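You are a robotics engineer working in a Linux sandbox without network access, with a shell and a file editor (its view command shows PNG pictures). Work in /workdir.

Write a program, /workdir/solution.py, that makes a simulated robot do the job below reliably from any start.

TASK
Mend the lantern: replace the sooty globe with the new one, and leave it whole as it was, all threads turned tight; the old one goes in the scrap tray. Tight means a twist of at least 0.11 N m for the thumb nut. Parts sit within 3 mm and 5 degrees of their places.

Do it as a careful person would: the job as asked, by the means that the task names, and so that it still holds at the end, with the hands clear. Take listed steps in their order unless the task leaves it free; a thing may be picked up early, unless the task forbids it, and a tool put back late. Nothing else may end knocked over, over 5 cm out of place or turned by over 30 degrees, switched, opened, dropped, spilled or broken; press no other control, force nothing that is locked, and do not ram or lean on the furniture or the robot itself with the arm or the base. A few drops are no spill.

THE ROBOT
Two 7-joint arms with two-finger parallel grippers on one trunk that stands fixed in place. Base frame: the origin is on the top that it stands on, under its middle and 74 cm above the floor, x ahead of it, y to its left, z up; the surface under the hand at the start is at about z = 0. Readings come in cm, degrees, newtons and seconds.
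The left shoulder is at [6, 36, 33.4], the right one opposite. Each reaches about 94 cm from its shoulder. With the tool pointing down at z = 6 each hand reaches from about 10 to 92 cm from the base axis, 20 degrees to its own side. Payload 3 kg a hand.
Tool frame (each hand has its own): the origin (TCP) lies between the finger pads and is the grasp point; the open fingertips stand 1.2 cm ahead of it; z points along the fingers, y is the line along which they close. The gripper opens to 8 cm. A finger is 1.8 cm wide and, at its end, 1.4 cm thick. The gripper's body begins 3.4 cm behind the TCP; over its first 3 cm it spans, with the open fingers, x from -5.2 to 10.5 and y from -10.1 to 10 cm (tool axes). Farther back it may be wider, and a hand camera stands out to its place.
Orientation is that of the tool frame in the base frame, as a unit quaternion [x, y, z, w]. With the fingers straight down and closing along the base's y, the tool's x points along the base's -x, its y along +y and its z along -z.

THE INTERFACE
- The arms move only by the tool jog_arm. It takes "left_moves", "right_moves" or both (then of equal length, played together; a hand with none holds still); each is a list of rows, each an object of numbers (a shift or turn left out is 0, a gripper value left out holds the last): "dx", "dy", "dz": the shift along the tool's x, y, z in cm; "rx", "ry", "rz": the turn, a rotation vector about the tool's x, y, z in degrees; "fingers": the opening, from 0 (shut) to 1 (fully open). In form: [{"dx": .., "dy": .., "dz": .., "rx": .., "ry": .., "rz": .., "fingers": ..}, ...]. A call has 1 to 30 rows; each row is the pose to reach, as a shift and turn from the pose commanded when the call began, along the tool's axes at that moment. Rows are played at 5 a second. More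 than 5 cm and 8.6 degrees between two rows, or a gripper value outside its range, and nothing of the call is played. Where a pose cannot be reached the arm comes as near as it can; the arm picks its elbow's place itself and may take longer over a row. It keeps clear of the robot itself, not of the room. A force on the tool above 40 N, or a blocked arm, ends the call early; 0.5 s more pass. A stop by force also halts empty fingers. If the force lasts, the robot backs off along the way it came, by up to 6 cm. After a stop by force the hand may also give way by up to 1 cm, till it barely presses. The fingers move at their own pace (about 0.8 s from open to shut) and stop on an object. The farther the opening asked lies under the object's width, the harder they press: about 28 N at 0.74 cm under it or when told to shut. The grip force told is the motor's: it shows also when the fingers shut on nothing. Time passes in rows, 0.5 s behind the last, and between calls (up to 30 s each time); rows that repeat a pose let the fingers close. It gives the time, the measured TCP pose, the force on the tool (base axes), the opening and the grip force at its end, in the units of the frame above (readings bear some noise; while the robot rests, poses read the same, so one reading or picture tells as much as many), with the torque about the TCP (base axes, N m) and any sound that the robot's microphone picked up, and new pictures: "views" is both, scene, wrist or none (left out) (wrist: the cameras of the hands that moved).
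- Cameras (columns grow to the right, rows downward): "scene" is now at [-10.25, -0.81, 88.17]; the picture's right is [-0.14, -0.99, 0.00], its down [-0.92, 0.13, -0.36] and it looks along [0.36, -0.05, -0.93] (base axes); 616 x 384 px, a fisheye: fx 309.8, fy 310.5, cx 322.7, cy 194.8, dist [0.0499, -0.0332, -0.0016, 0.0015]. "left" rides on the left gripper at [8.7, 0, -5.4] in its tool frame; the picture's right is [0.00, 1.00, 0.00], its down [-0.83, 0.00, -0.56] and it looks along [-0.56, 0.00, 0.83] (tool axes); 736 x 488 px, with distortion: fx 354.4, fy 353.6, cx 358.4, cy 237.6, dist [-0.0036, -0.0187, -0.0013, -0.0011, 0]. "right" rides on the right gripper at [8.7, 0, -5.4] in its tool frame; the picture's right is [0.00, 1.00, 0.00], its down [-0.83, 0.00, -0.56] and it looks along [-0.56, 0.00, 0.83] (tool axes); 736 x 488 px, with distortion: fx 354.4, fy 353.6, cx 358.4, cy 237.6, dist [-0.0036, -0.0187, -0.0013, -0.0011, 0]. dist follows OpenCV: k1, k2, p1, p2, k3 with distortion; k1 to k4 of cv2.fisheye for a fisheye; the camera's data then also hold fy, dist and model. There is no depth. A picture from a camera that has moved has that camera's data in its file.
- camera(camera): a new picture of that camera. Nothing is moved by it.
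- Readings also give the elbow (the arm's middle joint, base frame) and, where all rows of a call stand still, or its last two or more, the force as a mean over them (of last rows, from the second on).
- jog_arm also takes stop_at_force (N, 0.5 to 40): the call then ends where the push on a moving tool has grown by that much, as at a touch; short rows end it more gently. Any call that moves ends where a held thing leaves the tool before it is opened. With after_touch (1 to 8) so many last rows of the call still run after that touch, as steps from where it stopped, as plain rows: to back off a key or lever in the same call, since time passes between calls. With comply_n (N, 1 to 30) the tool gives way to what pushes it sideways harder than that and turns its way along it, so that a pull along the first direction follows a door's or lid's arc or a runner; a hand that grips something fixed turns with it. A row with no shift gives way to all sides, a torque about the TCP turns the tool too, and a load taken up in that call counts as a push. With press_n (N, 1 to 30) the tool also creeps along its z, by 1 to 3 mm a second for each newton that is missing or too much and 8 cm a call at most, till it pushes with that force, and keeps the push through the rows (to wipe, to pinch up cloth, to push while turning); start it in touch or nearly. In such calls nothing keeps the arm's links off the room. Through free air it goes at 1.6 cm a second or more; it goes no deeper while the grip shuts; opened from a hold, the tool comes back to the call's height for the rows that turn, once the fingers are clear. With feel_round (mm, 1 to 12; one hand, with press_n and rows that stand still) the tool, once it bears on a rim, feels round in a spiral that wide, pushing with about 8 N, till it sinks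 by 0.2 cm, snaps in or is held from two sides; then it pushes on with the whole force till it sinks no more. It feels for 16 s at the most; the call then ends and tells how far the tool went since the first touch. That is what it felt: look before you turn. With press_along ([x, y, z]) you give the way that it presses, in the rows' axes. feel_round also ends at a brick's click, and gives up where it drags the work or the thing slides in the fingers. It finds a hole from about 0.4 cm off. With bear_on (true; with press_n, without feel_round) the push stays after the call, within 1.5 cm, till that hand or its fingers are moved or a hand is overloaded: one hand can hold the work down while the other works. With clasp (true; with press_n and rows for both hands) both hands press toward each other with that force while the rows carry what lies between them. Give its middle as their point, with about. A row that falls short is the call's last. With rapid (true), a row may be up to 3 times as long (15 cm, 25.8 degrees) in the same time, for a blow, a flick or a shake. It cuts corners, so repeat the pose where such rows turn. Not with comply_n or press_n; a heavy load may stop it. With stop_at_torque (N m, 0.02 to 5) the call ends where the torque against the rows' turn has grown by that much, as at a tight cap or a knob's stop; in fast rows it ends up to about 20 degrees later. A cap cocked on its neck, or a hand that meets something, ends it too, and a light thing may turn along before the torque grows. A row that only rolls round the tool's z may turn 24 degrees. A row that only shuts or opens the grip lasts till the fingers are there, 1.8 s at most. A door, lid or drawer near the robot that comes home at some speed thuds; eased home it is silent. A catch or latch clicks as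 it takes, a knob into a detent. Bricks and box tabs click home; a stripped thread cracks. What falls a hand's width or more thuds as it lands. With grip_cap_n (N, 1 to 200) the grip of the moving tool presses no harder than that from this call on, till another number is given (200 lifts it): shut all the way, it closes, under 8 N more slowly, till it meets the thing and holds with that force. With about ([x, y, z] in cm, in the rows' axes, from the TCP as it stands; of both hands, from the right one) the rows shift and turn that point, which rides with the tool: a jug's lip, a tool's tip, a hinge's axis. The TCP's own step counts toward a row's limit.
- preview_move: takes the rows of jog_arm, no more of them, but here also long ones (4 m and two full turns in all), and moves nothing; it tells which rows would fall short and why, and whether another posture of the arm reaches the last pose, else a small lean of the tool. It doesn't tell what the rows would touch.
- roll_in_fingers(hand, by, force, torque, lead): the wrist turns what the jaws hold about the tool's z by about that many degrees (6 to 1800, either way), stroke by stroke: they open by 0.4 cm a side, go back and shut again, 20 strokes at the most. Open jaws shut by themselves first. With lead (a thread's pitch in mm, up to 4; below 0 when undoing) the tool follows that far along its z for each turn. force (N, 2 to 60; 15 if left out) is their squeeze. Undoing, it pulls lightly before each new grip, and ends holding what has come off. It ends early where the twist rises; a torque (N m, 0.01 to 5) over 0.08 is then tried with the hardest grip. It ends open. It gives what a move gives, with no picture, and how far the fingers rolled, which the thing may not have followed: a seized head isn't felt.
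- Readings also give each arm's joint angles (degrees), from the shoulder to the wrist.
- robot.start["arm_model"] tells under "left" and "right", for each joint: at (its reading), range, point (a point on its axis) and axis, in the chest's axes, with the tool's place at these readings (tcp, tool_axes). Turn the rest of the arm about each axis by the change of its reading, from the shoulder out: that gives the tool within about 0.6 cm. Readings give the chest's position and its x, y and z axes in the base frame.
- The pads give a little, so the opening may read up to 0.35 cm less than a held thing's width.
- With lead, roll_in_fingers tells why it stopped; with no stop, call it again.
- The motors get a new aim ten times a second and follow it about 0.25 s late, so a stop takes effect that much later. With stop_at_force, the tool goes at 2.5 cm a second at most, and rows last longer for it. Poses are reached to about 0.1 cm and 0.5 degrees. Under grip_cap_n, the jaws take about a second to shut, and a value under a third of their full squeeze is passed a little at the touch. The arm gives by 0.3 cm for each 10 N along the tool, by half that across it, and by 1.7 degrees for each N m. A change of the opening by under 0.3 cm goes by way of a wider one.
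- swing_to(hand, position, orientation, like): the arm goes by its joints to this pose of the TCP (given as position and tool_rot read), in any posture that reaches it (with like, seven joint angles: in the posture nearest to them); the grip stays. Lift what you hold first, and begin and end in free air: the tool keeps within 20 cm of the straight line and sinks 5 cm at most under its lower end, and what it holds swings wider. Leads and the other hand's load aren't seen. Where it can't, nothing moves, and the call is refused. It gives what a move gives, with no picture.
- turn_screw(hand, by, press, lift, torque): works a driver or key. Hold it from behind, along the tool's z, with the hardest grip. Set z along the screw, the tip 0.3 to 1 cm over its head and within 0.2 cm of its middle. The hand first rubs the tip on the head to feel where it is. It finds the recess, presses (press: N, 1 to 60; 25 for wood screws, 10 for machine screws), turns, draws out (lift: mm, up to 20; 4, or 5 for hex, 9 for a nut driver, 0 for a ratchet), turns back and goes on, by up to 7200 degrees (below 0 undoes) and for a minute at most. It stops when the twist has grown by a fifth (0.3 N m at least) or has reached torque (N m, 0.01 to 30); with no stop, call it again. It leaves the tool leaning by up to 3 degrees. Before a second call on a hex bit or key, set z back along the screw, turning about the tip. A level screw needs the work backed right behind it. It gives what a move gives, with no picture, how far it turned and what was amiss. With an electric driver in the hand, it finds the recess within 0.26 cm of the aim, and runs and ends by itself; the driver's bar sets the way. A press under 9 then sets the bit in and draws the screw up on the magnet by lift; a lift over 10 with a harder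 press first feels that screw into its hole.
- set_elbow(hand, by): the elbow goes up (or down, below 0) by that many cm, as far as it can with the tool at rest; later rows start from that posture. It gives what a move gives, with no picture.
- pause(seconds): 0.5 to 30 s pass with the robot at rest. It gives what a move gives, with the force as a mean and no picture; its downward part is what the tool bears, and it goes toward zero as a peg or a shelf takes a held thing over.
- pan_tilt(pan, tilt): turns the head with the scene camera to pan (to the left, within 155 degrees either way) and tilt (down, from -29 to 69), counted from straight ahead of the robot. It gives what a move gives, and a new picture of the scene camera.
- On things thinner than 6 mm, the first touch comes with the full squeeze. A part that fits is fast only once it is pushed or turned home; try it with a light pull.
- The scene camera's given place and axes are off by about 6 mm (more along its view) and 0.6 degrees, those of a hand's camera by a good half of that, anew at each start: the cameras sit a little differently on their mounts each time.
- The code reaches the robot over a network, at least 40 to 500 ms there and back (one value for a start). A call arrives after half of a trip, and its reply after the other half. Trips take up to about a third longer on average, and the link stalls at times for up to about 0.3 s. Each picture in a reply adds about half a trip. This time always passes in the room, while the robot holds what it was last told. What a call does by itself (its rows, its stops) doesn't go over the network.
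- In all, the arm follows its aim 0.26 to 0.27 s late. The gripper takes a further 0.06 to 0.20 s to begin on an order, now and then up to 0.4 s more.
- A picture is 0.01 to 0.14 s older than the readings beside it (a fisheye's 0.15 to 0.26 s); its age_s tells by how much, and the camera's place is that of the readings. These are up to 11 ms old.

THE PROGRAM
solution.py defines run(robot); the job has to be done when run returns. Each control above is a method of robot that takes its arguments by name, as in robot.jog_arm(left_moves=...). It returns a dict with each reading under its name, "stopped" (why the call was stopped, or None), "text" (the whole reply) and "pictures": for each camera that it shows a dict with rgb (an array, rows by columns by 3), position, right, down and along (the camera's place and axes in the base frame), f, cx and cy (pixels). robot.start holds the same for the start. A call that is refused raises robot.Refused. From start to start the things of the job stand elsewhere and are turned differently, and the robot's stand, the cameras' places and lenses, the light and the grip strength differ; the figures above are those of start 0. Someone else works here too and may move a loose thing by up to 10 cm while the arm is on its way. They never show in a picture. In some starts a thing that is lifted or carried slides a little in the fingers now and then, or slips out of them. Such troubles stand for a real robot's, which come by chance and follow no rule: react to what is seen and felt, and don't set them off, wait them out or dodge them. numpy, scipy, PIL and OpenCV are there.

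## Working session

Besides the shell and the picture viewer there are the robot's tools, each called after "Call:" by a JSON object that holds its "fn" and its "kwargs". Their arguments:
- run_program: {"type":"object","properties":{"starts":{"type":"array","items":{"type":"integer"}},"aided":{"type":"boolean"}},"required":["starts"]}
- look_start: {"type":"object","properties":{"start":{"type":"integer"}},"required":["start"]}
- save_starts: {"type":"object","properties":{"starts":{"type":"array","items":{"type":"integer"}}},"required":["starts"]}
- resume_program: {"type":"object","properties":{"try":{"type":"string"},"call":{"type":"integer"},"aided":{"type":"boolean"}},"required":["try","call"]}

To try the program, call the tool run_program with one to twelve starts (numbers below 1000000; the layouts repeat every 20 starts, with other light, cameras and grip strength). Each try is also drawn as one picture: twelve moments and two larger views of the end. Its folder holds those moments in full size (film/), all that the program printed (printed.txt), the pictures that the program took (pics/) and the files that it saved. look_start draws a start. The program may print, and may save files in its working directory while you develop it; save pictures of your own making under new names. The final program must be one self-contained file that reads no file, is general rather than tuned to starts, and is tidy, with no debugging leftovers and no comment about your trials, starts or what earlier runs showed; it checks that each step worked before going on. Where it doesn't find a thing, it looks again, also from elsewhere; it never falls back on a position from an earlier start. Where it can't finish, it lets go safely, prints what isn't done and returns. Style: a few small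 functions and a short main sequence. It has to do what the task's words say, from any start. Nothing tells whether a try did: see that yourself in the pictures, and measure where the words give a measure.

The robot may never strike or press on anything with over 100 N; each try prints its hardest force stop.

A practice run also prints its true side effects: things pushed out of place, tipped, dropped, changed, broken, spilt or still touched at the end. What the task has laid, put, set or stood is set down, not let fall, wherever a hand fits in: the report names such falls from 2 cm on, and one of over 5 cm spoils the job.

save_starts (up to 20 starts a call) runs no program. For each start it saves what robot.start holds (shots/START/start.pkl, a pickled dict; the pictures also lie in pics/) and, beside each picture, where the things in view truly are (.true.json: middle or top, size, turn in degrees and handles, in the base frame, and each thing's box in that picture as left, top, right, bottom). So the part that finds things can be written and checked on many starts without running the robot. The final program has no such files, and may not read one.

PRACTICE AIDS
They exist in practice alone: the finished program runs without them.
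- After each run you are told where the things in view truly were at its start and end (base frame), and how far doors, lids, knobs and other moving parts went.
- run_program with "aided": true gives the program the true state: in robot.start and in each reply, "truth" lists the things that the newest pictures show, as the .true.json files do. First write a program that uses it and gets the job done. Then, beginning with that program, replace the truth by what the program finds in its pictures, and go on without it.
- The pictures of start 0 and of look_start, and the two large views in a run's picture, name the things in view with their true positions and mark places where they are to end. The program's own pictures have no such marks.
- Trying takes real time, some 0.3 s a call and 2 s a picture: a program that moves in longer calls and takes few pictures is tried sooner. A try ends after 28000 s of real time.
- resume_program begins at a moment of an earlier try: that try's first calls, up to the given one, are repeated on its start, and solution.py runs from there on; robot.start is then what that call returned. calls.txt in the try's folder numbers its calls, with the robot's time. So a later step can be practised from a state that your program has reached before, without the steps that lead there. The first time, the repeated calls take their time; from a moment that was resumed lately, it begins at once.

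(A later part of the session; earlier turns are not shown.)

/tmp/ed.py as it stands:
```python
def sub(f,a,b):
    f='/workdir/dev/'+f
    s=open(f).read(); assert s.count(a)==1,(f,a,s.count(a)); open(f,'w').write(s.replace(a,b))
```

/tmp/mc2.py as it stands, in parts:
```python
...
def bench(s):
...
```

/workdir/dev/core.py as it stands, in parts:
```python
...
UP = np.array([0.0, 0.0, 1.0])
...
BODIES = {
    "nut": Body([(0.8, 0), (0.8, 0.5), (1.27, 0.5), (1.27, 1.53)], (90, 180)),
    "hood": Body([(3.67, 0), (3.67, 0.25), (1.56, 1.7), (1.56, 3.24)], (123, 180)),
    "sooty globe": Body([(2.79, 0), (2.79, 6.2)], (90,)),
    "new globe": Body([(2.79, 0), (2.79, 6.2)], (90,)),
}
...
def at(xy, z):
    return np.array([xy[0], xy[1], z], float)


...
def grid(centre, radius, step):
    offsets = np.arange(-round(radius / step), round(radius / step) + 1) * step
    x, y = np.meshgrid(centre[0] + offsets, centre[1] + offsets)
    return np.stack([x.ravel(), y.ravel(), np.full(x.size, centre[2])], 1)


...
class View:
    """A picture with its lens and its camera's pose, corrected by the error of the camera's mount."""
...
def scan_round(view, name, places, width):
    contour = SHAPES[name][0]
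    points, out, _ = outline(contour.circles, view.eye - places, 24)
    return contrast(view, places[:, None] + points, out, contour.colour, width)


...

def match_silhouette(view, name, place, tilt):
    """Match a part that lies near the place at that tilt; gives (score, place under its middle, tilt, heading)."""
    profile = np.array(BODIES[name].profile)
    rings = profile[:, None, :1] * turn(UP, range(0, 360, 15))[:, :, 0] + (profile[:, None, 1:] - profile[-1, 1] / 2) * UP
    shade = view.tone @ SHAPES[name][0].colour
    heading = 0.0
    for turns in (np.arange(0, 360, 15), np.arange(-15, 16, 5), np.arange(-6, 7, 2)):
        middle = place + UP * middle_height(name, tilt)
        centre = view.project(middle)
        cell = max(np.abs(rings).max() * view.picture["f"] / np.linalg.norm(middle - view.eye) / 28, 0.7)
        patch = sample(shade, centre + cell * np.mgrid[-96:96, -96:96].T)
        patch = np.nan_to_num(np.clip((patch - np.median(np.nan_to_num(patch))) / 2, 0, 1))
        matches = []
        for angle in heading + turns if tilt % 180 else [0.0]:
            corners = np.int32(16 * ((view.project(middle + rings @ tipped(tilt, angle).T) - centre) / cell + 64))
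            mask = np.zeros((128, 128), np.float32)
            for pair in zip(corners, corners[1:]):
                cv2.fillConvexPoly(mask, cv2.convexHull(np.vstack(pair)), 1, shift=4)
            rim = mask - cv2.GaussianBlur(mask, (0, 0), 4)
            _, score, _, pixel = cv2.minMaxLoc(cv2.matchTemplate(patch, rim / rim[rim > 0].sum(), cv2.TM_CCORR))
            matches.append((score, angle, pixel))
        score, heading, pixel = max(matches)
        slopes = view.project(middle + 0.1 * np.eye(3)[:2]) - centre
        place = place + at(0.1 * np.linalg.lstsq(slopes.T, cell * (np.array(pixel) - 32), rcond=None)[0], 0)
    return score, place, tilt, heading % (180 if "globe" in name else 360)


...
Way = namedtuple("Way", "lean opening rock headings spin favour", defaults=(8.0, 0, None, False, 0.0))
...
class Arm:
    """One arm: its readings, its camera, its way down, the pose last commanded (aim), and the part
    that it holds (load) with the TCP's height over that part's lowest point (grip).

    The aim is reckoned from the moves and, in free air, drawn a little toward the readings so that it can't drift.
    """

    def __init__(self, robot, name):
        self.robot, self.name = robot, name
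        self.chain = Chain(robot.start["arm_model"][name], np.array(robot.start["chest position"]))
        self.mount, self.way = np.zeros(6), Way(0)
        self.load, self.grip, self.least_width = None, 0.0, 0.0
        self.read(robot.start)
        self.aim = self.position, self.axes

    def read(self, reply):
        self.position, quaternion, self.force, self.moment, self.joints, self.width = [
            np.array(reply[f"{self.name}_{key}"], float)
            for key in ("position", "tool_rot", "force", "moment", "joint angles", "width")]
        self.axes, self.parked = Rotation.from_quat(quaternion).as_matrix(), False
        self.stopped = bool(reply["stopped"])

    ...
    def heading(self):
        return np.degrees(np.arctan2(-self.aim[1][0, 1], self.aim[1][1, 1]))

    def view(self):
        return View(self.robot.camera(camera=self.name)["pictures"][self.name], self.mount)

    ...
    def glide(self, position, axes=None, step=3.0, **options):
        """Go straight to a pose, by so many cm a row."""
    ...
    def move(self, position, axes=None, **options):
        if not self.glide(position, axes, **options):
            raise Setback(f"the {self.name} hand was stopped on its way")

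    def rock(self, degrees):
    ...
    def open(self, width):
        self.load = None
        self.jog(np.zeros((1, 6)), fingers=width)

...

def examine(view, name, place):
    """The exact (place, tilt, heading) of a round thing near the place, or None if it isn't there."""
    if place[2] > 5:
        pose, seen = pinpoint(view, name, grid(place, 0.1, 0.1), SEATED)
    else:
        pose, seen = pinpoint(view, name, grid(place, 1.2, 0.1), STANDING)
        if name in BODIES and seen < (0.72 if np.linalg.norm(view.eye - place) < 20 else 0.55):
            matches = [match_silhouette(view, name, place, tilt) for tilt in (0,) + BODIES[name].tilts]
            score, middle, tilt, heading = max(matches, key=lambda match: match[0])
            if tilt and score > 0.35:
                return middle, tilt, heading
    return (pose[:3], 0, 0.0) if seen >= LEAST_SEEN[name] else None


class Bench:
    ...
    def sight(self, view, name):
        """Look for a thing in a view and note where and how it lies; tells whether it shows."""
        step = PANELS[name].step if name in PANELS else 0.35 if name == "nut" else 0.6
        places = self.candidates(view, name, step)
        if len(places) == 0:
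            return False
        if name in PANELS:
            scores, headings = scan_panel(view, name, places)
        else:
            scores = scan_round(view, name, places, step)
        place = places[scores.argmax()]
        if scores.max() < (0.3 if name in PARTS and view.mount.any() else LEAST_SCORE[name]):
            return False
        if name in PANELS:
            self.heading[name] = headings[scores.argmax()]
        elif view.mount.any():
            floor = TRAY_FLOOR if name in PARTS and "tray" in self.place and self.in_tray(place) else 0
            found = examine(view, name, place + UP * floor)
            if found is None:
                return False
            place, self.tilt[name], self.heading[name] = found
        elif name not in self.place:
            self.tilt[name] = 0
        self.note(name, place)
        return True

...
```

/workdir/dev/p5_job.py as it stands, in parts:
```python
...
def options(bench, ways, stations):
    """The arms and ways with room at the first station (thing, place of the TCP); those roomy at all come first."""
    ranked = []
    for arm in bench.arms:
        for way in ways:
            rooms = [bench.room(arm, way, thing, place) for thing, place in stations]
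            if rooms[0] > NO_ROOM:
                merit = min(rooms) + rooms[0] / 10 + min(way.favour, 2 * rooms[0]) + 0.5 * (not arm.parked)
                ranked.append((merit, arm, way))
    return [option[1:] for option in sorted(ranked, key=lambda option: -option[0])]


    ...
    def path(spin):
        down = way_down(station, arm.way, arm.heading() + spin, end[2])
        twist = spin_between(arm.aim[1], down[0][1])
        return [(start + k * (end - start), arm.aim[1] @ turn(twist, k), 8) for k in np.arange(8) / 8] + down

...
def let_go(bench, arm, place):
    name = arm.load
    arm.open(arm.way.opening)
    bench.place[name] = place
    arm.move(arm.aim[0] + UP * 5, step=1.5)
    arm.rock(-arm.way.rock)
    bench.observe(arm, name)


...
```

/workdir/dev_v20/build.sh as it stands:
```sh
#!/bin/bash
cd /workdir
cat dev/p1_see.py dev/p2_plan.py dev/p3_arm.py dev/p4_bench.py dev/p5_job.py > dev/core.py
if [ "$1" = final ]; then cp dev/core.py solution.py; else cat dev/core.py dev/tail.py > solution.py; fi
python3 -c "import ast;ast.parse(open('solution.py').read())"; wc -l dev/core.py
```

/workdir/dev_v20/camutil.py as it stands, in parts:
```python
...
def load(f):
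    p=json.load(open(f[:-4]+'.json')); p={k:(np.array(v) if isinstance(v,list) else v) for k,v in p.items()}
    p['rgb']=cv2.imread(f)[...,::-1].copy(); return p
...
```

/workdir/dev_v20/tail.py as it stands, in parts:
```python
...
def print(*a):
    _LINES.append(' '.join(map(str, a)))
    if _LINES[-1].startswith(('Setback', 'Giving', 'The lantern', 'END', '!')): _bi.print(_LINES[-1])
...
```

Call:
{"fn": "run_program", "kwargs": {"starts": [5,14,3], "aided": true}}

```text
start 5: the program ran to its end; ended at 691 s after 355 calls; force stops 0; side effects: none; picture: runs/021_start5/film.png
truly, at the start (base frame, cm): gas lantern middle [21.7, 21.9, 10.4], turned -117.0 degrees; new globe middle [29.0, 34.9, 3.1], turned 137.0 degrees; hood middle [21.7, 21.9, 17.7], turned -117.0 degrees; thumb nut middle [21.7, 21.9, 20.1], turned -117.0 degrees; sooty globe middle [21.7, 21.9, 13.5], turned -117.0 degrees; scrap tray top [13.3, 0.1, 0.4], turned -81.0 degrees; leaflet middle [59.8, -5.2, 13.3], turned -93.0 degrees
truly, at the end (base frame, cm): gas lantern middle [21.9, 22.3, 10.4], turned -111.0 degrees; new globe middle [41.0, 22.8, 3.1], turned -173.0 degrees; hood middle [36.5, -5.5, 1.6], turned -121.0 degrees; thumb nut middle [35.0, 10.8, 0.8], turned -166.0 degrees; sooty globe middle [21.8, 22.2, 13.5], turned -111.0 degrees; scrap tray top [13.3, 0.1, 0.4], turned -81.0 degrees
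! set nut right (0, 4.6, 0) seen as [31.98  8.08  0.  ] 0 0.0 true [31.9, 8.1, 0.8] 0 clock 245.8
! set hood right (0, 5.5, 0) seen as [34.95 -7.05  0.  ] 0 0.0 true [35.0, -7.1, 1.6] 0 clock 290.3
! set nut right (0, 4.6, -33) seen as [39.13 10.93  0.  ] 90 200.0 true [39.0, 10.8, 1.3] 90 clock 342.6
! no way to tip nut
! --- righting nut
! picked nut (0, 4.6, -16) width 2.51 -> (52, 4.6, 0) 1.7
! set nut right (52, 4.6, 0) seen as [34.95 10.84  0.  ] 0 0.0 true [35.0, 10.8, 0.8] 0 clock 396.0
! fetched nut right (0, 4.6, 0) seen as [34.9  10.87  0.  ] 0 0.0 true [35.0, 10.8, 0.8] 0 clock 420.1
! set hood right (0, 5.5, -33) seen as [34.19 -8.9   0.  ] 123 313.0 true [34.0, -8.8, 2.2] 123 clock 473.0
! --- righting hood
! picked hood (0, 8, -28) width 7.11 -> (52, 8, 0) 2.96
! set hood right (52, 8, 0) seen as [36.48 -5.52  0.  ] 0 0.0 true [36.5, -5.5, 1.6] 0 clock 518.6
! fetched hood right (0, 5.5, 0) seen as [36.5  -5.49  0.  ] 0 0.0 true [36.5, -5.5, 1.6] 0 clock 540.1
! set new globe left (0, 7.6, -33) seen as [45.84 24.3   0.  ] 90 120.0 true [45.8, 24.3, 2.8] 90 clock 601.9
! --- righting new globe
! picked new globe (50, 7.6, 0) width 5.54 -> (0, 7.6, -33) 4.31
! set new globe left (0, 7.6, -33) seen as [41.   22.95  0.  ] 0 0.0 true [41.0, 22.8, 3.1] 0 clock 659.5
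! fetched new globe left (45, 8.0, 0) seen as [40.97 22.75  0.  ] 0 0.0 true [41.0, 22.8, 3.1] 0 clock 681.0
END clock 690.7 calls 355 views 60 cpu 85

start 14: the program ran to its end; ended at 721 s after 366 calls; force stops 0; side effects: none; picture: runs/021_start14/film.png
truly, at the start (base frame, cm): gas lantern middle [37.4, 0.6, 10.4], turned -124.0 degrees; new globe middle [25.9, 23.5, 3.1], turned -93.0 degrees; hood middle [37.4, 0.6, 17.7], turned -124.0 degrees; thumb nut middle [37.4, 0.6, 20.1], turned -124.0 degrees; sooty globe middle [37.4, 0.6, 13.5], turned -124.0 degrees; scrap tray top [20.2, -23.0, 0.4], turned -128.0 degrees; leaflet middle [60.3, -25.3, 13.3], turned -102.0 degrees
truly, at the end (base frame, cm): gas lantern middle [37.6, 0.8, 10.4], turned -121.0 degrees; new globe middle [38.1, -15.7, 3.1], turned -128.0 degrees; hood middle [44.4, 17.2, 1.6], turned 67.0 degrees; thumb nut middle [19.7, -1.2, 0.8], turned 30.0 degrees; sooty globe middle [37.7, 0.8, 13.5], turned -121.0 degrees; scrap tray top [20.2, -23.0, 0.4], turned -128.0 degrees
! set nut right (0, 4.6, 0) seen as [20.01  1.94  0.  ] 0 0.0 true [19.9, 2.0, 0.8] 0 clock 240.2
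! set hood right (0, 5.5, 0) seen as [ 38.05 -15.86   0.  ] 0 0.0 true [38.0, -15.8, 1.6] 0 clock 281.8
! set nut right (0, 4.6, -33) seen as [36.58 16.67  0.  ] 0 0.0 true [36.7, 16.8, 1.3] 90 clock 339.9
! --- righting nut
! picked nut (50, 4.6, 0) width 2.49 -> (0, 4.6, -33) 1.7
! set nut left (0, 4.6, -33) seen as [19.69 -1.25  0.  ] 0 0.0 true [19.7, -1.2, 0.8] 0 clock 422.0
! fetched nut right (0, 4.6, 0) seen as [19.77 -1.21  0.  ] 0 0.0 true [19.7, -1.2, 0.8] 0 clock 453.9
! set hood left (0, 5.5, -33) seen as [43.45 15.61  0.  ] 123 52.0 true [43.3, 15.5, 2.2] 123 clock 514.4
! --- righting hood
! picked hood (50, 8, 0) width 7.12 -> (0, 8, -33) 2.85
! set hood left (0, 8, -33) seen as [44.33 17.11  0.  ] 0 0.0 true [44.4, 17.2, 1.6] 0 clock 567.9
! fetched hood left (0, 5.5, 0) seen as [44.34 17.11  0.  ] 0 0.0 true [44.4, 17.2, 1.6] 0 clock 587.3
! set new globe left (0, 7.6, -33) seen as [43.73 33.91  0.  ] 90 120.0 true [43.7, 34.0, 2.8] 90 clock 642.0
! --- righting new globe
! picked new globe (0, 7.6, -28) width 5.55 -> (52, 7.6, 0) 4.04
! set new globe left (52, 7.6, 0) seen as [ 38.12 -15.74   0.  ] 0 0.0 true [38.1, -15.7, 3.1] 0 clock 689.2
! fetched new globe left (45, 8.0, 0) seen as [ 38.11 -15.76   0.  ] 0 0.0 true [38.1, -15.7, 3.1] 0 clock 709.0
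END clock 720.6 calls 366 views 63 cpu 96

start 3: the program ran to its end; ended at 775 s after 423 calls; force stops 0; side effects: none; picture: runs/021_start3/film.png
truly, at the start (base frame, cm): gas lantern middle [16.1, 16.3, 10.4], turned -88.0 degrees; new globe middle [18.1, 28.7, 3.1], turned 130.0 degrees; hood middle [16.1, 16.3, 17.7], turned -88.0 degrees; thumb nut middle [16.1, 16.3, 20.1], turned -88.0 degrees; sooty globe middle [16.1, 16.3, 13.5], turned -88.0 degrees; scrap tray top [19.4, -6.8, 0.4], turned -91.0 degrees; leaflet middle [44.5, 3.9, 13.3], turned -83.0 degrees
truly, at the end (base frame, cm): gas lantern middle [16.2, 16.5, 10.4], turned -80.0 degrees; new globe middle [18.1, 28.7, 3.1], turned 130.0 degrees; hood middle [40.1, -25.9, 1.6], turned -54.0 degrees; sooty globe middle [16.3, 16.6, 13.5], turned -80.0 degrees; scrap tray top [19.4, -6.8, 0.4], turned -91.0 degrees
! set nut right (0, 4.6, 0) seen as [ 50.   -27.93   0.  ] 0 0.0 true [50.0, -28.0, 0.8] 0 clock 256.1
! set hood right (0, 5.5, 0) seen as [ 37.99 -28.04   0.  ] 0 0.0 true [38.0, -28.1, 1.6] 0 clock 300.2
! set nut right (0, 4.6, -33) seen as [ 53.76 -26.42   0.  ] 180 0.0 true [53.4, -26.9, 1.3] 90 clock 351.5
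! --- righting nut
! picked nut (0, 4.6, -16) width 2.49 -> (52, 4.6, 0) 1.7
! set nut right (52, 4.6, 0) seen as [ 56.04 -28.02   0.  ] 0 0.0 true [56.0, -28.1, 0.8] 0 clock 538.4
Setback no hand gets the nut upright between its fingers
! fetched nut right (0, 4.6, 0) seen as [ 56.05 -28.04   0.  ] 0 0.0 true [56.0, -28.1, 0.8] 0 clock 561.4
! set hood right (0, 5.5, -33) seen as [ 42.97 -23.64   0.  ] 123 280.0 true [43.0, -23.5, 2.2] 123 clock 616.6
! --- righting hood
! picked hood (50, 8, 0) width 7.09 -> (0, 8, -33) 2.85
! set hood right (0, 8, -33) seen as [ 40.16 -25.89   0.  ] 0 0.0 true [40.1, -25.9, 1.6] 0 clock 668.0
! fetched hood right (0, 5.5, 0) seen as [ 40.14 -25.9    0.  ] 0 0.0 true [40.1, -25.9, 1.6] 0 clock 688.1
Setback the left hand was stopped on its way
! no way to tip new globe
! --- righting new globe
! fetched new globe left (45, 8.0, 0) seen as [18.11 28.63  0.  ] 0 0.0 true [18.1, 28.7, 3.1] 0 clock 764.5
END clock 774.7 calls 423 views 77 cpu 125
```

```bash
cd /workdir; awk '/! --- righting nut/{f=1} /! fetched nut/{f=0} f' runs/021_start3/log.txt | grep -v "^ *[0-9]* *[0-9.]* [lr] " | grep -v "fit exam" | cut -c1-150 | head -70; echo; grep -n -B6 "Setback the left" runs/021_start3/log.txt | cut -c1-250
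```

```text
! --- righting nut
   options nut [('right', 50, 0), ('right', 35, 0), ('right', 0, -28), ('right', 0, -16), ('right', 50, 0), ('left', 50, 0), ('right', 0, 0), ('left',
        match nut 0.31 [ 53.12 -27.05   0.  ] 0 0.0
        match nut 0.47 [ 53.44 -26.77   0.  ] 90 227.0
        match nut 0.31 [ 53.12 -27.05   0.  ] 180 0.0
      sight v32 call 197 nut True score 0.38 [ 53.44 -26.77   0.  ] lie 90 227.0 true [ 53.4  -26.9    0.55] tilt 90
        match nut 0.30 [ 53.09 -27.12   0.  ] 0 0.0
        match nut 0.49 [ 53.41 -26.81   0.  ] 90 225.0
        match nut 0.30 [ 53.14 -27.16   0.  ] 180 0.0
      sight v33 call 199 nut True score 0.48 [ 53.41 -26.81   0.  ] lie 90 225.0 true [ 53.4  -26.9    0.55] tilt 90
        match nut 0.31 [ 53.1  -27.18   0.  ] 0 0.0
        match nut 0.58 [ 53.39 -26.87   0.  ] 90 225.0
        match nut 0.32 [ 53.16 -27.17   0.  ] 180 0.0
      sight v34 call 201 nut True score 0.57 [ 53.39 -26.87   0.  ] lie 90 225.0 true [ 53.4  -26.9    0.55] tilt 90
   options nut [('right', 0, -16), ('right', 50, 0), ('right', 25, 0), ('right', 0, 0), ('right', 0, -28), ('left', 50, 0), ('left', 25, 0), ('right',
        match nut 0.31 [ 53.14 -27.13   0.  ] 0 0.0
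        match nut 0.41 [ 53.44 -26.82   0.  ] 90 227.0
        match nut 0.31 [ 53.24 -27.03   0.  ] 180 0.0
      sight v35 call 207 nut True score 0.43 [ 53.44 -26.82   0.  ] lie 90 227.0 true [ 53.4  -26.9    0.55] tilt 90
        match nut 0.32 [ 53.18 -27.08   0.  ] 0 0.0
        match nut 0.43 [ 53.44 -26.82   0.  ] 90 225.0
        match nut 0.33 [ 53.33 -26.93   0.  ] 180 0.0
      sight v36 call 209 nut True score 0.52 [ 53.44 -26.82   0.  ] lie 90 225.0 true [ 53.4  -26.9    0.55] tilt 90
        match nut 0.55 [ 53.48 -26.78   0.  ] 0 0.0
        match nut 0.59 [ 53.47 -26.85   0.  ] 90 222.0
        match nut 0.60 [ 53.77 -26.49   0.  ] 180 0.0
      sight v37 call 211 nut True score 0.92 [ 53.77 -26.49   0.  ] lie 180 0.0 true [ 53.4  -26.9    0.55] tilt 90
   options nut [('right', 50, 0), ('right', 35, 0), ('right', 0, -28), ('right', 0, -16), ('left', 50, 0), ('right', 50, 0), ('right', 0, 0), ('left',
        match nut 0.31 [ 53.15 -27.05   0.  ] 0 0.0
        match nut 0.48 [ 53.41 -26.72   0.  ] 90 227.0
        match nut 0.31 [ 53.15 -27.05   0.  ] 180 0.0
      sight v38 call 217 nut True score 0.38 [ 53.41 -26.72   0.  ] lie 90 227.0 true [ 53.4  -26.9    0.55] tilt 90
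        match nut 0.30 [ 53.11 -27.11   0.  ] 0 0.0
        match nut 0.49 [ 53.43 -26.79   0.  ] 90 225.0
        match nut 0.30 [ 53.11 -27.11   0.  ] 180 0.0
      sight v39 call 219 nut True score 0.48 [ 53.43 -26.79   0.  ] lie 90 225.0 true [ 53.4  -26.9    0.55] tilt 90
        match nut 0.31 [ 53.07 -27.11   0.  ] 0 0.0
        match nut 0.58 [ 53.4  -26.83   0.  ] 90 225.0
        match nut 0.32 [ 53.14 -27.16   0.  ] 180 0.0
      sight v40 call 221 nut True score 0.58 [ 53.4  -26.83   0.  ] lie 90 225.0 true [ 53.4  -26.9    0.55] tilt 90
   options nut [('right', 0, -16), ('right', 50, 0), ('right', 25, 0), ('right', 0, 0), ('right', 0, -28), ('left', 50, 0), ('left', 25, 0), ('right',
        match nut 0.31 [ 53.15 -27.09   0.  ] 0 0.0
        match nut 0.42 [ 53.45 -26.78   0.  ] 90 227.0
        match nut 0.32 [ 53.2  -27.04   0.  ] 180 0.0
      sight v41 call 227 nut True score 0.43 [ 53.45 -26.78   0.  ] lie 90 227.0 true [ 53.4  -26.9    0.55] tilt 90
        match nut 0.32 [ 53.19 -27.04   0.  ] 0 0.0
        match nut 0.42 [ 53.42 -26.82   0.  ] 90 225.0
        match nut 0.33 [ 53.34 -26.89   0.  ] 180 0.0
      sight v42 call 229 nut True score 0.51 [ 53.42 -26.82   0.  ] lie 90 225.0 true [ 53.4  -26.9    0.55] tilt 90
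        match nut 0.58 [ 53.53 -26.77   0.  ] 0 0.0
        match nut 0.60 [ 53.49 -26.81   0.  ] 90 225.0
        match nut 0.61 [ 53.83 -26.47   0.  ] 180 0.0
      sight v43 call 231 nut True score 0.93 [ 53.83 -26.47   0.  ] lie 180 0.0 true [ 53.4  -26.9    0.55] tilt 90
   options nut [('right', 50, 0), ('right', 35, 0), ('right', 0, -28), ('right', 0, -16), ('left', 50, 0), ('right', 50, 0), ('right', 0, 0), ('left',
        match nut 0.30 [ 53.12 -27.05   0.  ] 0 0.0
        match nut 0.47 [ 53.38 -26.72   0.  ] 90 227.0
        match nut 0.31 [ 53.12 -27.05   0.  ] 180 0.0
      sight v44 call 237 nut True score 0.37 [ 53.38 -26.72   0.  ] lie 90 227.0 true [ 53.4  -26.9    0.55] tilt 90
        match nut 0.30 [ 53.07 -27.11   0.  ] 0 0.0
        match nut 0.49 [ 53.44 -26.82   0.  ] 90 225.0
        match nut 0.31 [ 53.12 -27.14   0.  ] 180 0.0
      sight v45 call 239 nut True score 0.48 [ 53.44 -26.82   0.  ] lie 90 225.0 true [ 53.4  -26.9    0.55] tilt 90
        match nut 0.31 [ 53.11 -27.13   0.  ] 0 0.0
        match nut 0.57 [ 53.44 -26.85   0.  ] 90 225.0
        match nut 0.33 [ 53.17 -27.13   0.  ] 180 0.0
      sight v46 call 241 nut True score 0.59 [ 53.44 -26.85   0.  ] lie 90 225.0 true [ 53.4  -26.9    0.55] tilt 90
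   options nut [('right', 0, -16), ('right', 50, 0), ('right', 25, 0), ('right', 0, 0), ('right', 0, -28), ('left', 50, 0), ('left', 25, 0), ('right',
        match nut 0.31 [ 53.14 -27.15   0.  ] 0 0.0
        match nut 0.42 [ 53.49 -26.8    0.  ] 90 224.0
        match nut 0.32 [ 53.24 -27.05   0.  ] 180 0.0

559-      sight v72 call 373 new globe True score 1.00 [18.1 28.6  0. ] lie 0 0.0 true [18.1 28.7  0. ] tilt 0
560-374  710.8 l approach<reach_for       p[18.16 28.58 15.69] F[ 0.3  0.2 -1.2] Mz0.02 w7.98 g0.1 q7 11 left hand out of reach, approached as far as the arm can: row 3 (row 3: the arm would meet the robot's body; short by 0.7 cm and 0.0 degrees)
561-        fit examine v[73] new globe [18.13 28.59  0.    0.    0.  ] seen 0.80 err [ 0.03 -0.11  0.  ] tilt 0 yaw 130.0
562-      sight v73 call 375 new globe True score 1.00 [18.13 28.59  0.  ] lie 0 0.0 true [18.1 28.7  0. ] tilt 0
563-376  712.7 l open<close_in            p[18.17 28.58 15.7 ] F[-0.1  0.4 -0.1] Mz0.0 w7.6 g0.0 q7 11 
564-377  713.6 l close_in<_tip            p[18.16 28.59 15.57] F[ 0.1 -0.9 -0.6] Mz0.02 w7.6 g0.2 q7 11 left hand out of reach, approached as far as the arm can: row 1 (row 1: the arm would meet the robot's body; short by 2.3 cm and 0.0 degrees)
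565:Setback the left hand was stopped on its way
```

```bash
cd /workdir; cat /tmp/lie.py; cat /tmp/ovl2.py; grep -B7 "^! set nut right (0, 4.6, -33)" runs/021_start14/log.txt runs/021_start3/log.txt | cut -c1-200 | grep -v " [lr] "
```

```text
import pickle,sys,cv2,numpy as np,time
sys.path.insert(0,'dev')
from core import *
np.set_printoptions(suppress=True,precision=2,linewidth=200)
N={'nut':'thumb nut'}
rows=[]
only_tipped='-t' in sys.argv
for d in [a for a in sys.argv[1:] if a[0]!='-']:
    L=pickle.load(open(d+'/log.pkl','rb'))
    for e in L['events']:
        if e[0]!='sight' or e[3] not in BODIES or not e[2].any(): continue
        _,i,mount,name,before,ok,place,score=e[:8]
        v=dict(L['views'][i]); t=v['truth'].get(N.get(name,name))
        if not t or t['centre'][2]>6: continue
        if only_tipped and t['tilt']<10: continue
        v['rgb']=cv2.imdecode(v['rgb'],1); V=View(v,mount)
        c=np.array(t['centre']); u=V.project(c)
        if not(0<u[0]<736 and 0<u[1]<488): continue
        floor=0.4 if name=='sooty globe' and t['centre'][2]>3.3 else 0
        step=0.35 if name=='nut' else 0.6
        P=grid(at(c,0)+[0.2,0.1,0],8,step); sc=scan_round(V,name,P,step); p=at(P[sc.argmax()],floor)
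        pose,seen=pinpoint(V,name,grid(p,1.2,0.1),STANDING)
        t0=time.time()
        M=[match_silhouette(V,name,p,tl) for tl in (0,)+BODIES[name].tilts]
        tl=(0,)+BODIES[name].tilts; k=int(np.argmin(np.abs(np.array(tl)-t['tilt'])))
        print(d[5:],f'v{i}',name,'tilt',t['tilt'],f'd{np.linalg.norm(c-V.eye):.0f} scan {sc.max():.2f} seen {seen:.2f} match',np.array([m[0] for m in M]),'err',(M[k][1]-c)[:2],'head',M[k][3],f'{time.time()-t0:.2f}s')
import pickle,sys,cv2,numpy as np
sys.path.insert(0,'dev')
from core import *
N={'nut':'thumb nut'}
tiles=[]
for spec in sys.argv[2:]:
    d,name,ids=spec.split(':'); L=pickle.load(open(f'runs/{d}/log.pkl','rb'))
    mounts={}
    for e in L['events']:
        if e[0]=='sight' and e[2].any(): mounts[L['views'][e[1]]['camera']]=e[2]
    for i in map(int,ids.split(',')):
        v=dict(L['views'][i]); v['rgb']=cv2.imdecode(v['rgb'],1); t=v['truth'][N.get(name,name)]
        V=View(v,mounts.get(v['camera'],np.zeros(6))); c=np.array(t['centre'])
        tl=(0,)+BODIES[name].tilts; tilt=tl[int(np.argmin(np.abs(np.array(tl)-t['tilt'])))]
        sc,p,_,h=match_silhouette(V,name,at(c,0),tilt)
        u=V.project(c); r=max(t['size'])*0.8*v['f']/np.linalg.norm(c-V.eye)+4
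        M=np.array([[150/r,0,150-u[0]*150/r],[0,150/r,150-u[1]*150/r]])
        im=cv2.warpAffine(v['rgb'][...,::-1].copy(),M,(300,300),flags=cv2.INTER_CUBIC)
        sh=cv2.warpAffine(V.tone@SHAPES[name][0].colour,M,(300,300),flags=cv2.INTER_CUBIC)
        sh=cv2.cvtColor(np.uint8(np.clip((sh-np.median(sh))*50+60,0,255)),cv2.COLOR_GRAY2BGR)
        prof=np.array(BODIES[name].profile)
        rings=prof[:,None,:1]*turn(UP,range(0,360,6))[:,:,0]+(prof[:,None,1:]-prof[-1,1]/2)*UP
        px=V.project(p+UP*middle_height(name,tilt)+rings@tipped(tilt,h).T)@M[:,:2].T+M[:,2]
        for x in (im,sh):
            for ring in px: cv2.polylines(x,[np.int32(ring*16)],True,(0,255,0),1,cv2.LINE_AA,4)
        cv2.putText(im,f"v{i} t{t['tilt']} s{sc:.2f} h{h:.0f}",(2,14),0,0.5,(255,0,0),1); tiles+= [im,sh]
while len(tiles)%6: tiles.append(0*tiles[0])
cv2.imwrite(sys.argv[1],np.vstack([np.hstack(tiles[k:k+6]) for k in range(0,len(tiles),6)]))
runs/021_start14/log.txt-        fit examine v[30] nut [36.58 16.67  0.    0.    0.  ] seen 0.55 err [-0.12 -0.13 -0.55] tilt 90 yaw 138.0
runs/021_start14/log.txt-        match nut 0.61 [36.61 16.72  0.  ] 0 0.0
runs/021_start14/log.txt-        match nut 0.60 [36.94 17.08  0.  ] 90 230.0
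runs/021_start14/log.txt-        match nut 0.61 [36.31 16.35  0.  ] 180 0.0
runs/021_start14/log.txt-      sight v30 call 183 nut True score 0.97 [36.58 16.67  0.  ] lie 0 0.0 true [36.7  16.8   0.55] tilt 90
runs/021_start14/log.txt:! set nut right (0, 4.6, -33) seen as [36.58 16.67  0.  ] 0 0.0 true [36.7, 16.8, 1.3] 90 clock 339.9
--
runs/021_start3/log.txt-        fit examine v[31] nut [ 53.5  -26.71   0.     0.     0.  ] seen 0.61 err [ 0.1   0.19 -0.55] tilt 90 yaw 136.0
runs/021_start3/log.txt-        match nut 0.57 [ 53.48 -26.73   0.  ] 0 0.0
runs/021_start3/log.txt-        match nut 0.59 [ 53.47 -26.8    0.  ] 90 223.0
runs/021_start3/log.txt-        match nut 0.61 [ 53.76 -26.42   0.  ] 180 0.0
runs/021_start3/log.txt-      sight v31 call 190 nut True score 0.93 [ 53.76 -26.42   0.  ] lie 180 0.0 true [ 53.4  -26.9    0.55] tilt 90
runs/021_start3/log.txt:! set nut right (0, 4.6, -33) seen as [ 53.76 -26.42   0.  ] 180 0.0 true [53.4, -26.9, 1.3] 90 clock 351.5
```

```bash
cd /workdir; OMP_NUM_THREADS=1 python3 /tmp/ovl2.py /tmp/o.png 021_start14:nut:30,31,32,33 021_start3:nut:31,34,36,37 021_start5:nut:22; (OMP_NUM_THREADS=1 python3 /tmp/lie.py runs/021_start* runs/020_start* > /tmp/lie1.txt & OMP_NUM_THREADS=1 python3 /tmp/lie.py runs/018_start{17,32,9,10,6,18,11,13} runs/019* > /tmp/lie2.txt; wait); wc -l /tmp/lie?.txt; head -3 /tmp/lie1.txt
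```

```text
  299 /tmp/lie1.txt
  226 /tmp/lie2.txt
  525 total
021_start14 v23 nut tilt 0 d14 scan 1.00 seen 0.98 match [0.57 0.59 0.72] err [ 0.07 -0.09] head 0.0 0.24s
021_start14 v26 hood tilt 0 d14 scan 1.00 seen 1.00 match [0.8  0.36 0.27] err [ 0.08 -0.01] head 0.0 0.25s
021_start14 v27 nut tilt 0 d45 scan 0.98 seen 0.94 match [0.57 0.43 0.58] err [ 0.2  -0.17] head 0.0 0.28s
```

View /tmp/o.png

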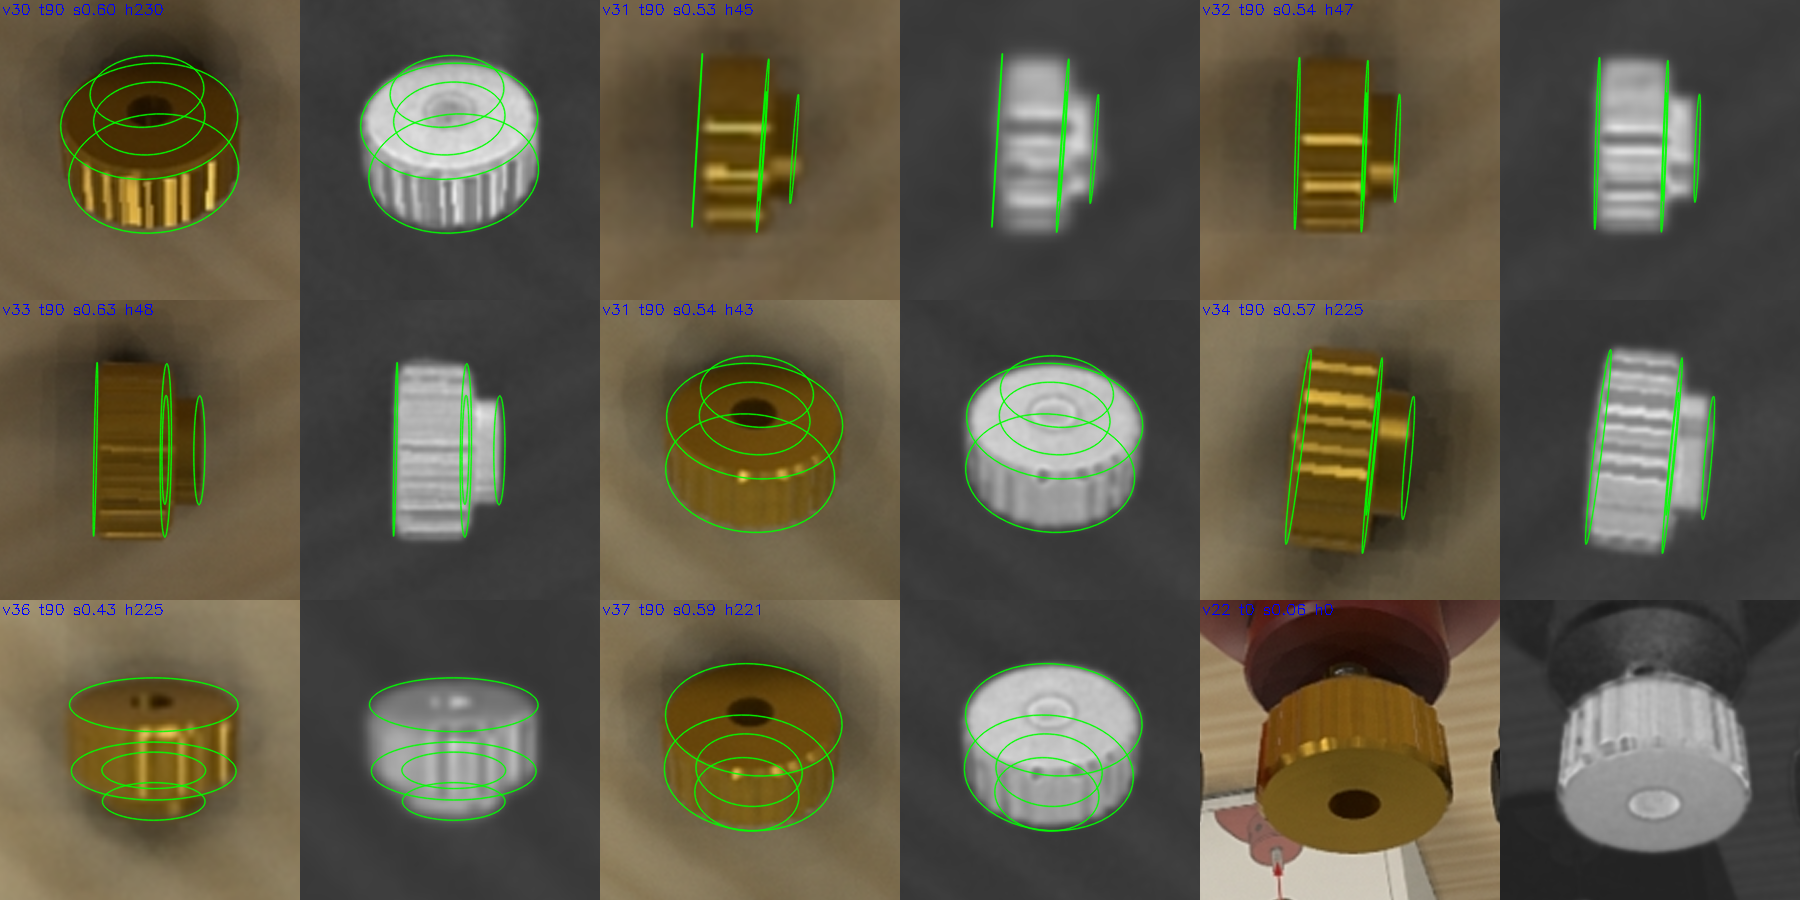

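```bash
cd /workdir; python3 - <<'E'
import re,numpy as np,collections
np.set_printoptions(suppress=True,precision=2,linewidth=200)
G=collections.defaultdict(list)
for l in open('/tmp/lie1.txt').read().split('\n')+open('/tmp/lie2.txt').read().split('\n'):
    m=re.match(r'(\S+) v(\d+) (.*) tilt (\d+) d(\d+) scan (\S+) seen (\S+) match \[(.*?)\]',l)
    if m:
        r,v,n,t,d,sc,seen,M=m.groups(); G[n,int(t),'near' if int(d)<20 else 'far'].append((float(sc),float(seen),np.array(M.split(),float),r,v))
for k in sorted(G):
    a=G[k]; sc=np.array([x[0] for x in a]); se=np.array([x[1] for x in a]); M=np.array([x[2] for x in a])
    tl={'nut':(0,90,180),'hood':(0,123,180)}.get(k[0],(0,90)); i=int(np.argmin(np.abs(np.array(tl)-k[1])))
    mar=M[:,i]-np.delete(M,i,1).max(1)
    print(k,len(a),'scan min',sc.min(),'seen',np.percentile(se,[0,10,50,90,100]),'own',np.percentile(M[:,i],[0,10,50]),'margin',np.percentile(mar,[0,10,50]))
    if k[1]==0:
        for x in a:
            if x[1]<(0.72 if k[2]=='near' else 0.55) and x[2][1:].max()>0.3 and x[2].argmax()>0: print('      wrong',x)
E
```

```text
('hood', 0, 'far') 55 scan min 1.0 seen [0.82 0.82 0.82 0.95 1.  ] own [0.76 0.76 0.8 ] margin [0.24 0.26 0.31]
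('hood', 0, 'near') 45 scan min 0.76 seen [0.7  0.88 1.   1.   1.  ] own [0.66 0.73 0.78] margin [0.28 0.34 0.43]
('hood', 123, 'far') 15 scan min 0.41 seen [0.1  0.11 0.17 0.2  0.24] own [0.66 0.67 0.7 ] margin [0.32 0.34 0.37]
('hood', 123, 'near') 14 scan min 0.42 seen [0.03 0.06 0.11 0.18 0.19] own [0.56 0.59 0.65] margin [0.24 0.31 0.38]
('new globe', 0, 'far') 48 scan min 0.7 seen [0.45 0.64 0.76 0.88 0.94] own [0.48 0.53 0.62] margin [0.25 0.29 0.35]
('new globe', 0, 'near') 27 scan min 0.73 seen [0.31 0.54 0.74 0.88 0.94] own [0.57 0.64 0.72] margin [0.16 0.24 0.43]
('new globe', 90, 'far') 54 scan min 0.84 seen [0.11 0.13 0.17 0.19 0.21] own [0.62 0.69 0.72] margin [0.22 0.31 0.34]
('new globe', 90, 'near') 53 scan min 0.57 seen [0.08 0.11 0.15 0.18 0.24] own [0.37 0.7  0.74] margin [0.28 0.36 0.42]
('nut', 0, 'far') 48 scan min 0.79 seen [0.67 0.73 0.92 0.98 1.  ] own [0.43 0.46 0.49] margin [-0.06 -0.04 -0.02]
('nut', 0, 'near') 38 scan min 0.88 seen [0.77 0.83 0.94 0.97 1.  ] own [0.51 0.54 0.57] margin [-0.17 -0.14 -0.11]
('nut', 90, 'far') 66 scan min 0.5 seen [0.25 0.34 0.41 0.45 0.5 ] own [0.39 0.4  0.44] margin [0.06 0.08 0.13]
('nut', 90, 'near') 22 scan min 0.61 seen [0.22 0.23 0.38 0.55 0.61] own [0.44 0.48 0.59] margin [-0.02 -0.01  0.05]
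('nut', 180, 'far') 23 scan min 0.75 seen [0.78 0.78 0.86 0.95 1.  ] own [0.48 0.5  0.54] margin [-0.02  0.01  0.02]
('nut', 180, 'near') 9 scan min 0.97 seen [0.33 0.33 0.38 0.43 0.47] own [0.59 0.59 0.62] margin [0.08 0.09 0.09]
('sooty globe', 0, 'near') 8 scan min 0.92 seen [0.82 0.83 0.85 0.91 0.93] own [0.72 0.73 0.74] margin [0.41 0.42 0.45]
```

```bash
cd /workdir; python3 - <<'E'
import sys; sys.path.insert(0,'/tmp')
from ed import sub
f='p1_see.py'
sub(f,'''def match_silhouette(view, name, place, tilt):
    """Match a part that lies near the place at that tilt; gives (score, place under its middle, tilt, heading)."""
''','''def match_silhouette(view, name, place, tilt, headings=range(0, 360, 15)):
    """Match a part that lies near the place at that tilt; gives (score, place under its middle, tilt, heading)."""
''')
sub(f,'''(np.arange(0, 360, 15), np.arange(-15''','''(np.array(headings), np.arange(-15''')
f='p4_bench.py'
sub(f,'''def examine(view, name, place):
    """The exact (place, tilt, heading) of a round thing near the place, or None if it isn't there."""
''','''def examine(view, name, place, tilt, heading):
    """The exact (place, tilt, heading) of a round thing near the place, or None if it isn't there.

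    Close up and along its axis, a lying part can look like a standing one; then its last tilt and heading decide.
    """
''')
sub(f,'''        if name in BODIES and seen < (0.72 if np.linalg.norm(view.eye - place) < 20 else 0.55):
            matches = [match_silhouette(view, name, place, tilt) for tilt in (0,) + BODIES[name].tilts]
''','''        close = np.linalg.norm(view.eye - place) < 20
        if name in BODIES and seen < (0.72 if close else 0.55):
            matches = [match_silhouette(view, name, place, other) for other in (0,) + BODIES[name].tilts]
            if close and tilt % 180:
                score, *as_before = match_silhouette(view, name, place, tilt, [heading])
                matches.append((score + 0.07, *as_before))
''')
sub(f,'''examine(view, name, place + UP * floor)''','''examine(view, name, place + UP * floor, self.tilt.get(name, 0), self.heading.get(name))''')
f='p5_job.py'
sub(f,'''    bench.place[name] = place
    arm.move(arm.aim[0] + UP * 5''','''    bench.place[name], bench.tilt[name] = place, 0
    arm.move(arm.aim[0] + UP * 5''')
sub(f,'''                ranked.append((merit, arm, way))''','''                ranked.append((merit - 2 * arm.balks.count(way.lean), arm, way))''')
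f='p3_arm.py'
sub(f,'''        self.mount, self.way = np.zeros(6), Way(0)''','''        self.mount, self.way, self.balks = np.zeros(6), Way(0), []''')
sub(f,'''        if not self.glide(position, axes, **options):
''','''        if not self.glide(position, axes, **options):
            self.balks.append(self.way.lean)
''')
sub(f,'''    """One arm: its readings, its camera, its way down, the pose last commanded (aim), and the part
    that it holds (load) with the TCP's height over that part's lowest point (grip).
''','''    """One arm: its readings, its camera, its way down, the leans at which it has been stopped (balks), the pose
    last commanded (aim), and the part that it holds (load) with the TCP's height over its lowest point (grip).
''')
E
dev/build.sh; cat > /tmp/seq.py <<'E'
import pickle,sys,cv2,numpy as np
sys.path.insert(0,'dev')
from core import *
np.set_printoptions(suppress=True,precision=2,linewidth=200)
for d in sys.argv[1:]:
    L=pickle.load(open(d+'/log.pkl','rb')); tilt,head,last=0,0,None; out=[]
    for e in L['events']:
        if e[0]!='sight' or e[3]!='nut' or not e[2].any(): continue
        v=dict(L['views'][e[1]]); t=v['truth'].get('thumb nut')
        if not t or t['centre'][2]>6 or t['tilt']!=90: continue
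        v['rgb']=cv2.imdecode(v['rgb'],1); V=View(v,e[2]); c=np.array(t['centre'])
        if last is None or np.linalg.norm(c-last)>0.5: tilt=0; out.append('\n  NEW')
        last=c
        P=grid(at(c,0)+[0.2,0.1,0],8,0.35); p=P[scan_round(V,'nut',P,0.35).argmax()]
        r=examine(V,'nut',p,tilt,head)
        if r: 
            _,tilt,head=r; flip=match_silhouette(V,'nut',p,90,[head+180])[0]; own=match_silhouette(V,'nut',p,90,[head])[0]
            out.append(f"d{np.linalg.norm(c-V.eye):.0f}:{tilt}/{head:.0f}({own-flip:.2f})")
        else: out.append('None')
    print(d,' '.join(out))
E
OMP_NUM_THREADS=1 python3 /tmp/seq.py runs/021_start* runs/020_start* runs/019*
```

```text
1219 dev/core.py
runs/021_start14 
  NEW d14:0/0(-0.05) d40:90/45(0.11) d26:90/47(0.18) d13:90/47(0.25) d44:90/50(0.10) d29:90/50(0.14) d14:90/48(0.14)
runs/021_start3 
  NEW d14:180/0(0.01) d45:90/227(0.07) d30:90/225(0.12) d15:90/225(0.20) d41:90/223(0.05) d27:90/225(0.07) d13:90/222(0.06) d45:90/227(0.08) d30:90/225(0.12) d15:90/225(0.22) d41:90/225(0.05) d26:90/225(0.06) d13:90/225(0.06) d45:90/227(0.07) d30:90/225(0.12) d15:90/225(0.22) d41:90/226(0.05) d27:90/225(0.07) d13:90/224(0.06) d45:90/227(0.07) d30:90/225(0.13) d15:90/225(0.22) d41:90/225(0.05) d27:90/225(0.07) d13:90/226(0.05)
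runs/021_start5 
  NEW d14:90/200(0.06) d41:90/195(0.04) d26:90/197(0.07) d13:90/192(0.07)
runs/020_start0 
runs/020_start14 
runs/020_start5 
  NEW d16:90/107(0.15) d45:90/110(0.08) d30:90/107(0.13) d15:90/105(0.20)
runs/019_start0 
  NEW d18:90/192(0.10) d44:90/189(0.06) d44:90/189(0.06) d43:90/190(0.07) d48:90/179(0.01) d44:90/195(0.05) d44:90/195(0.05) d43:90/190(0.07) d48:90/169(0.01) d44:90/195(0.05) d44:90/195(0.05) d44:90/190(0.05) d48:90/179(0.01) d41:90/194(0.03) d26:90/191(0.04) d13:90/193(0.07) d44:90/190(0.06) d29:90/190(0.07) d15:90/190(0.13) d44:90/193(0.05) d44:90/192(0.05) d43:90/190(0.06) d48:90/179(0.01) d40:90/194(0.03) d26:90/191(0.04) d13:90/196(0.06) d44:90/190(0.06) None d43:90/190(0.06) d48:90/179(0.01) d45:90/192(0.07) d45:90/192(0.07) d44:90/194(0.06) d44:90/194(0.06) d43:90/190(0.07) d48:90/163(-0.00) d41:90/188(0.03) d26:90/190(0.04) d13:90/196(0.06) d44:90/192(0.05) d44:90/192(0.05) d44:90/190(0.06) d48:90/179(0.01) d40:90/188(0.03) d40:90/188(0.03) d41:90/188(0.03) d26:90/190(0.04) d13:90/197(0.07) d44:90/189(0.05)
```

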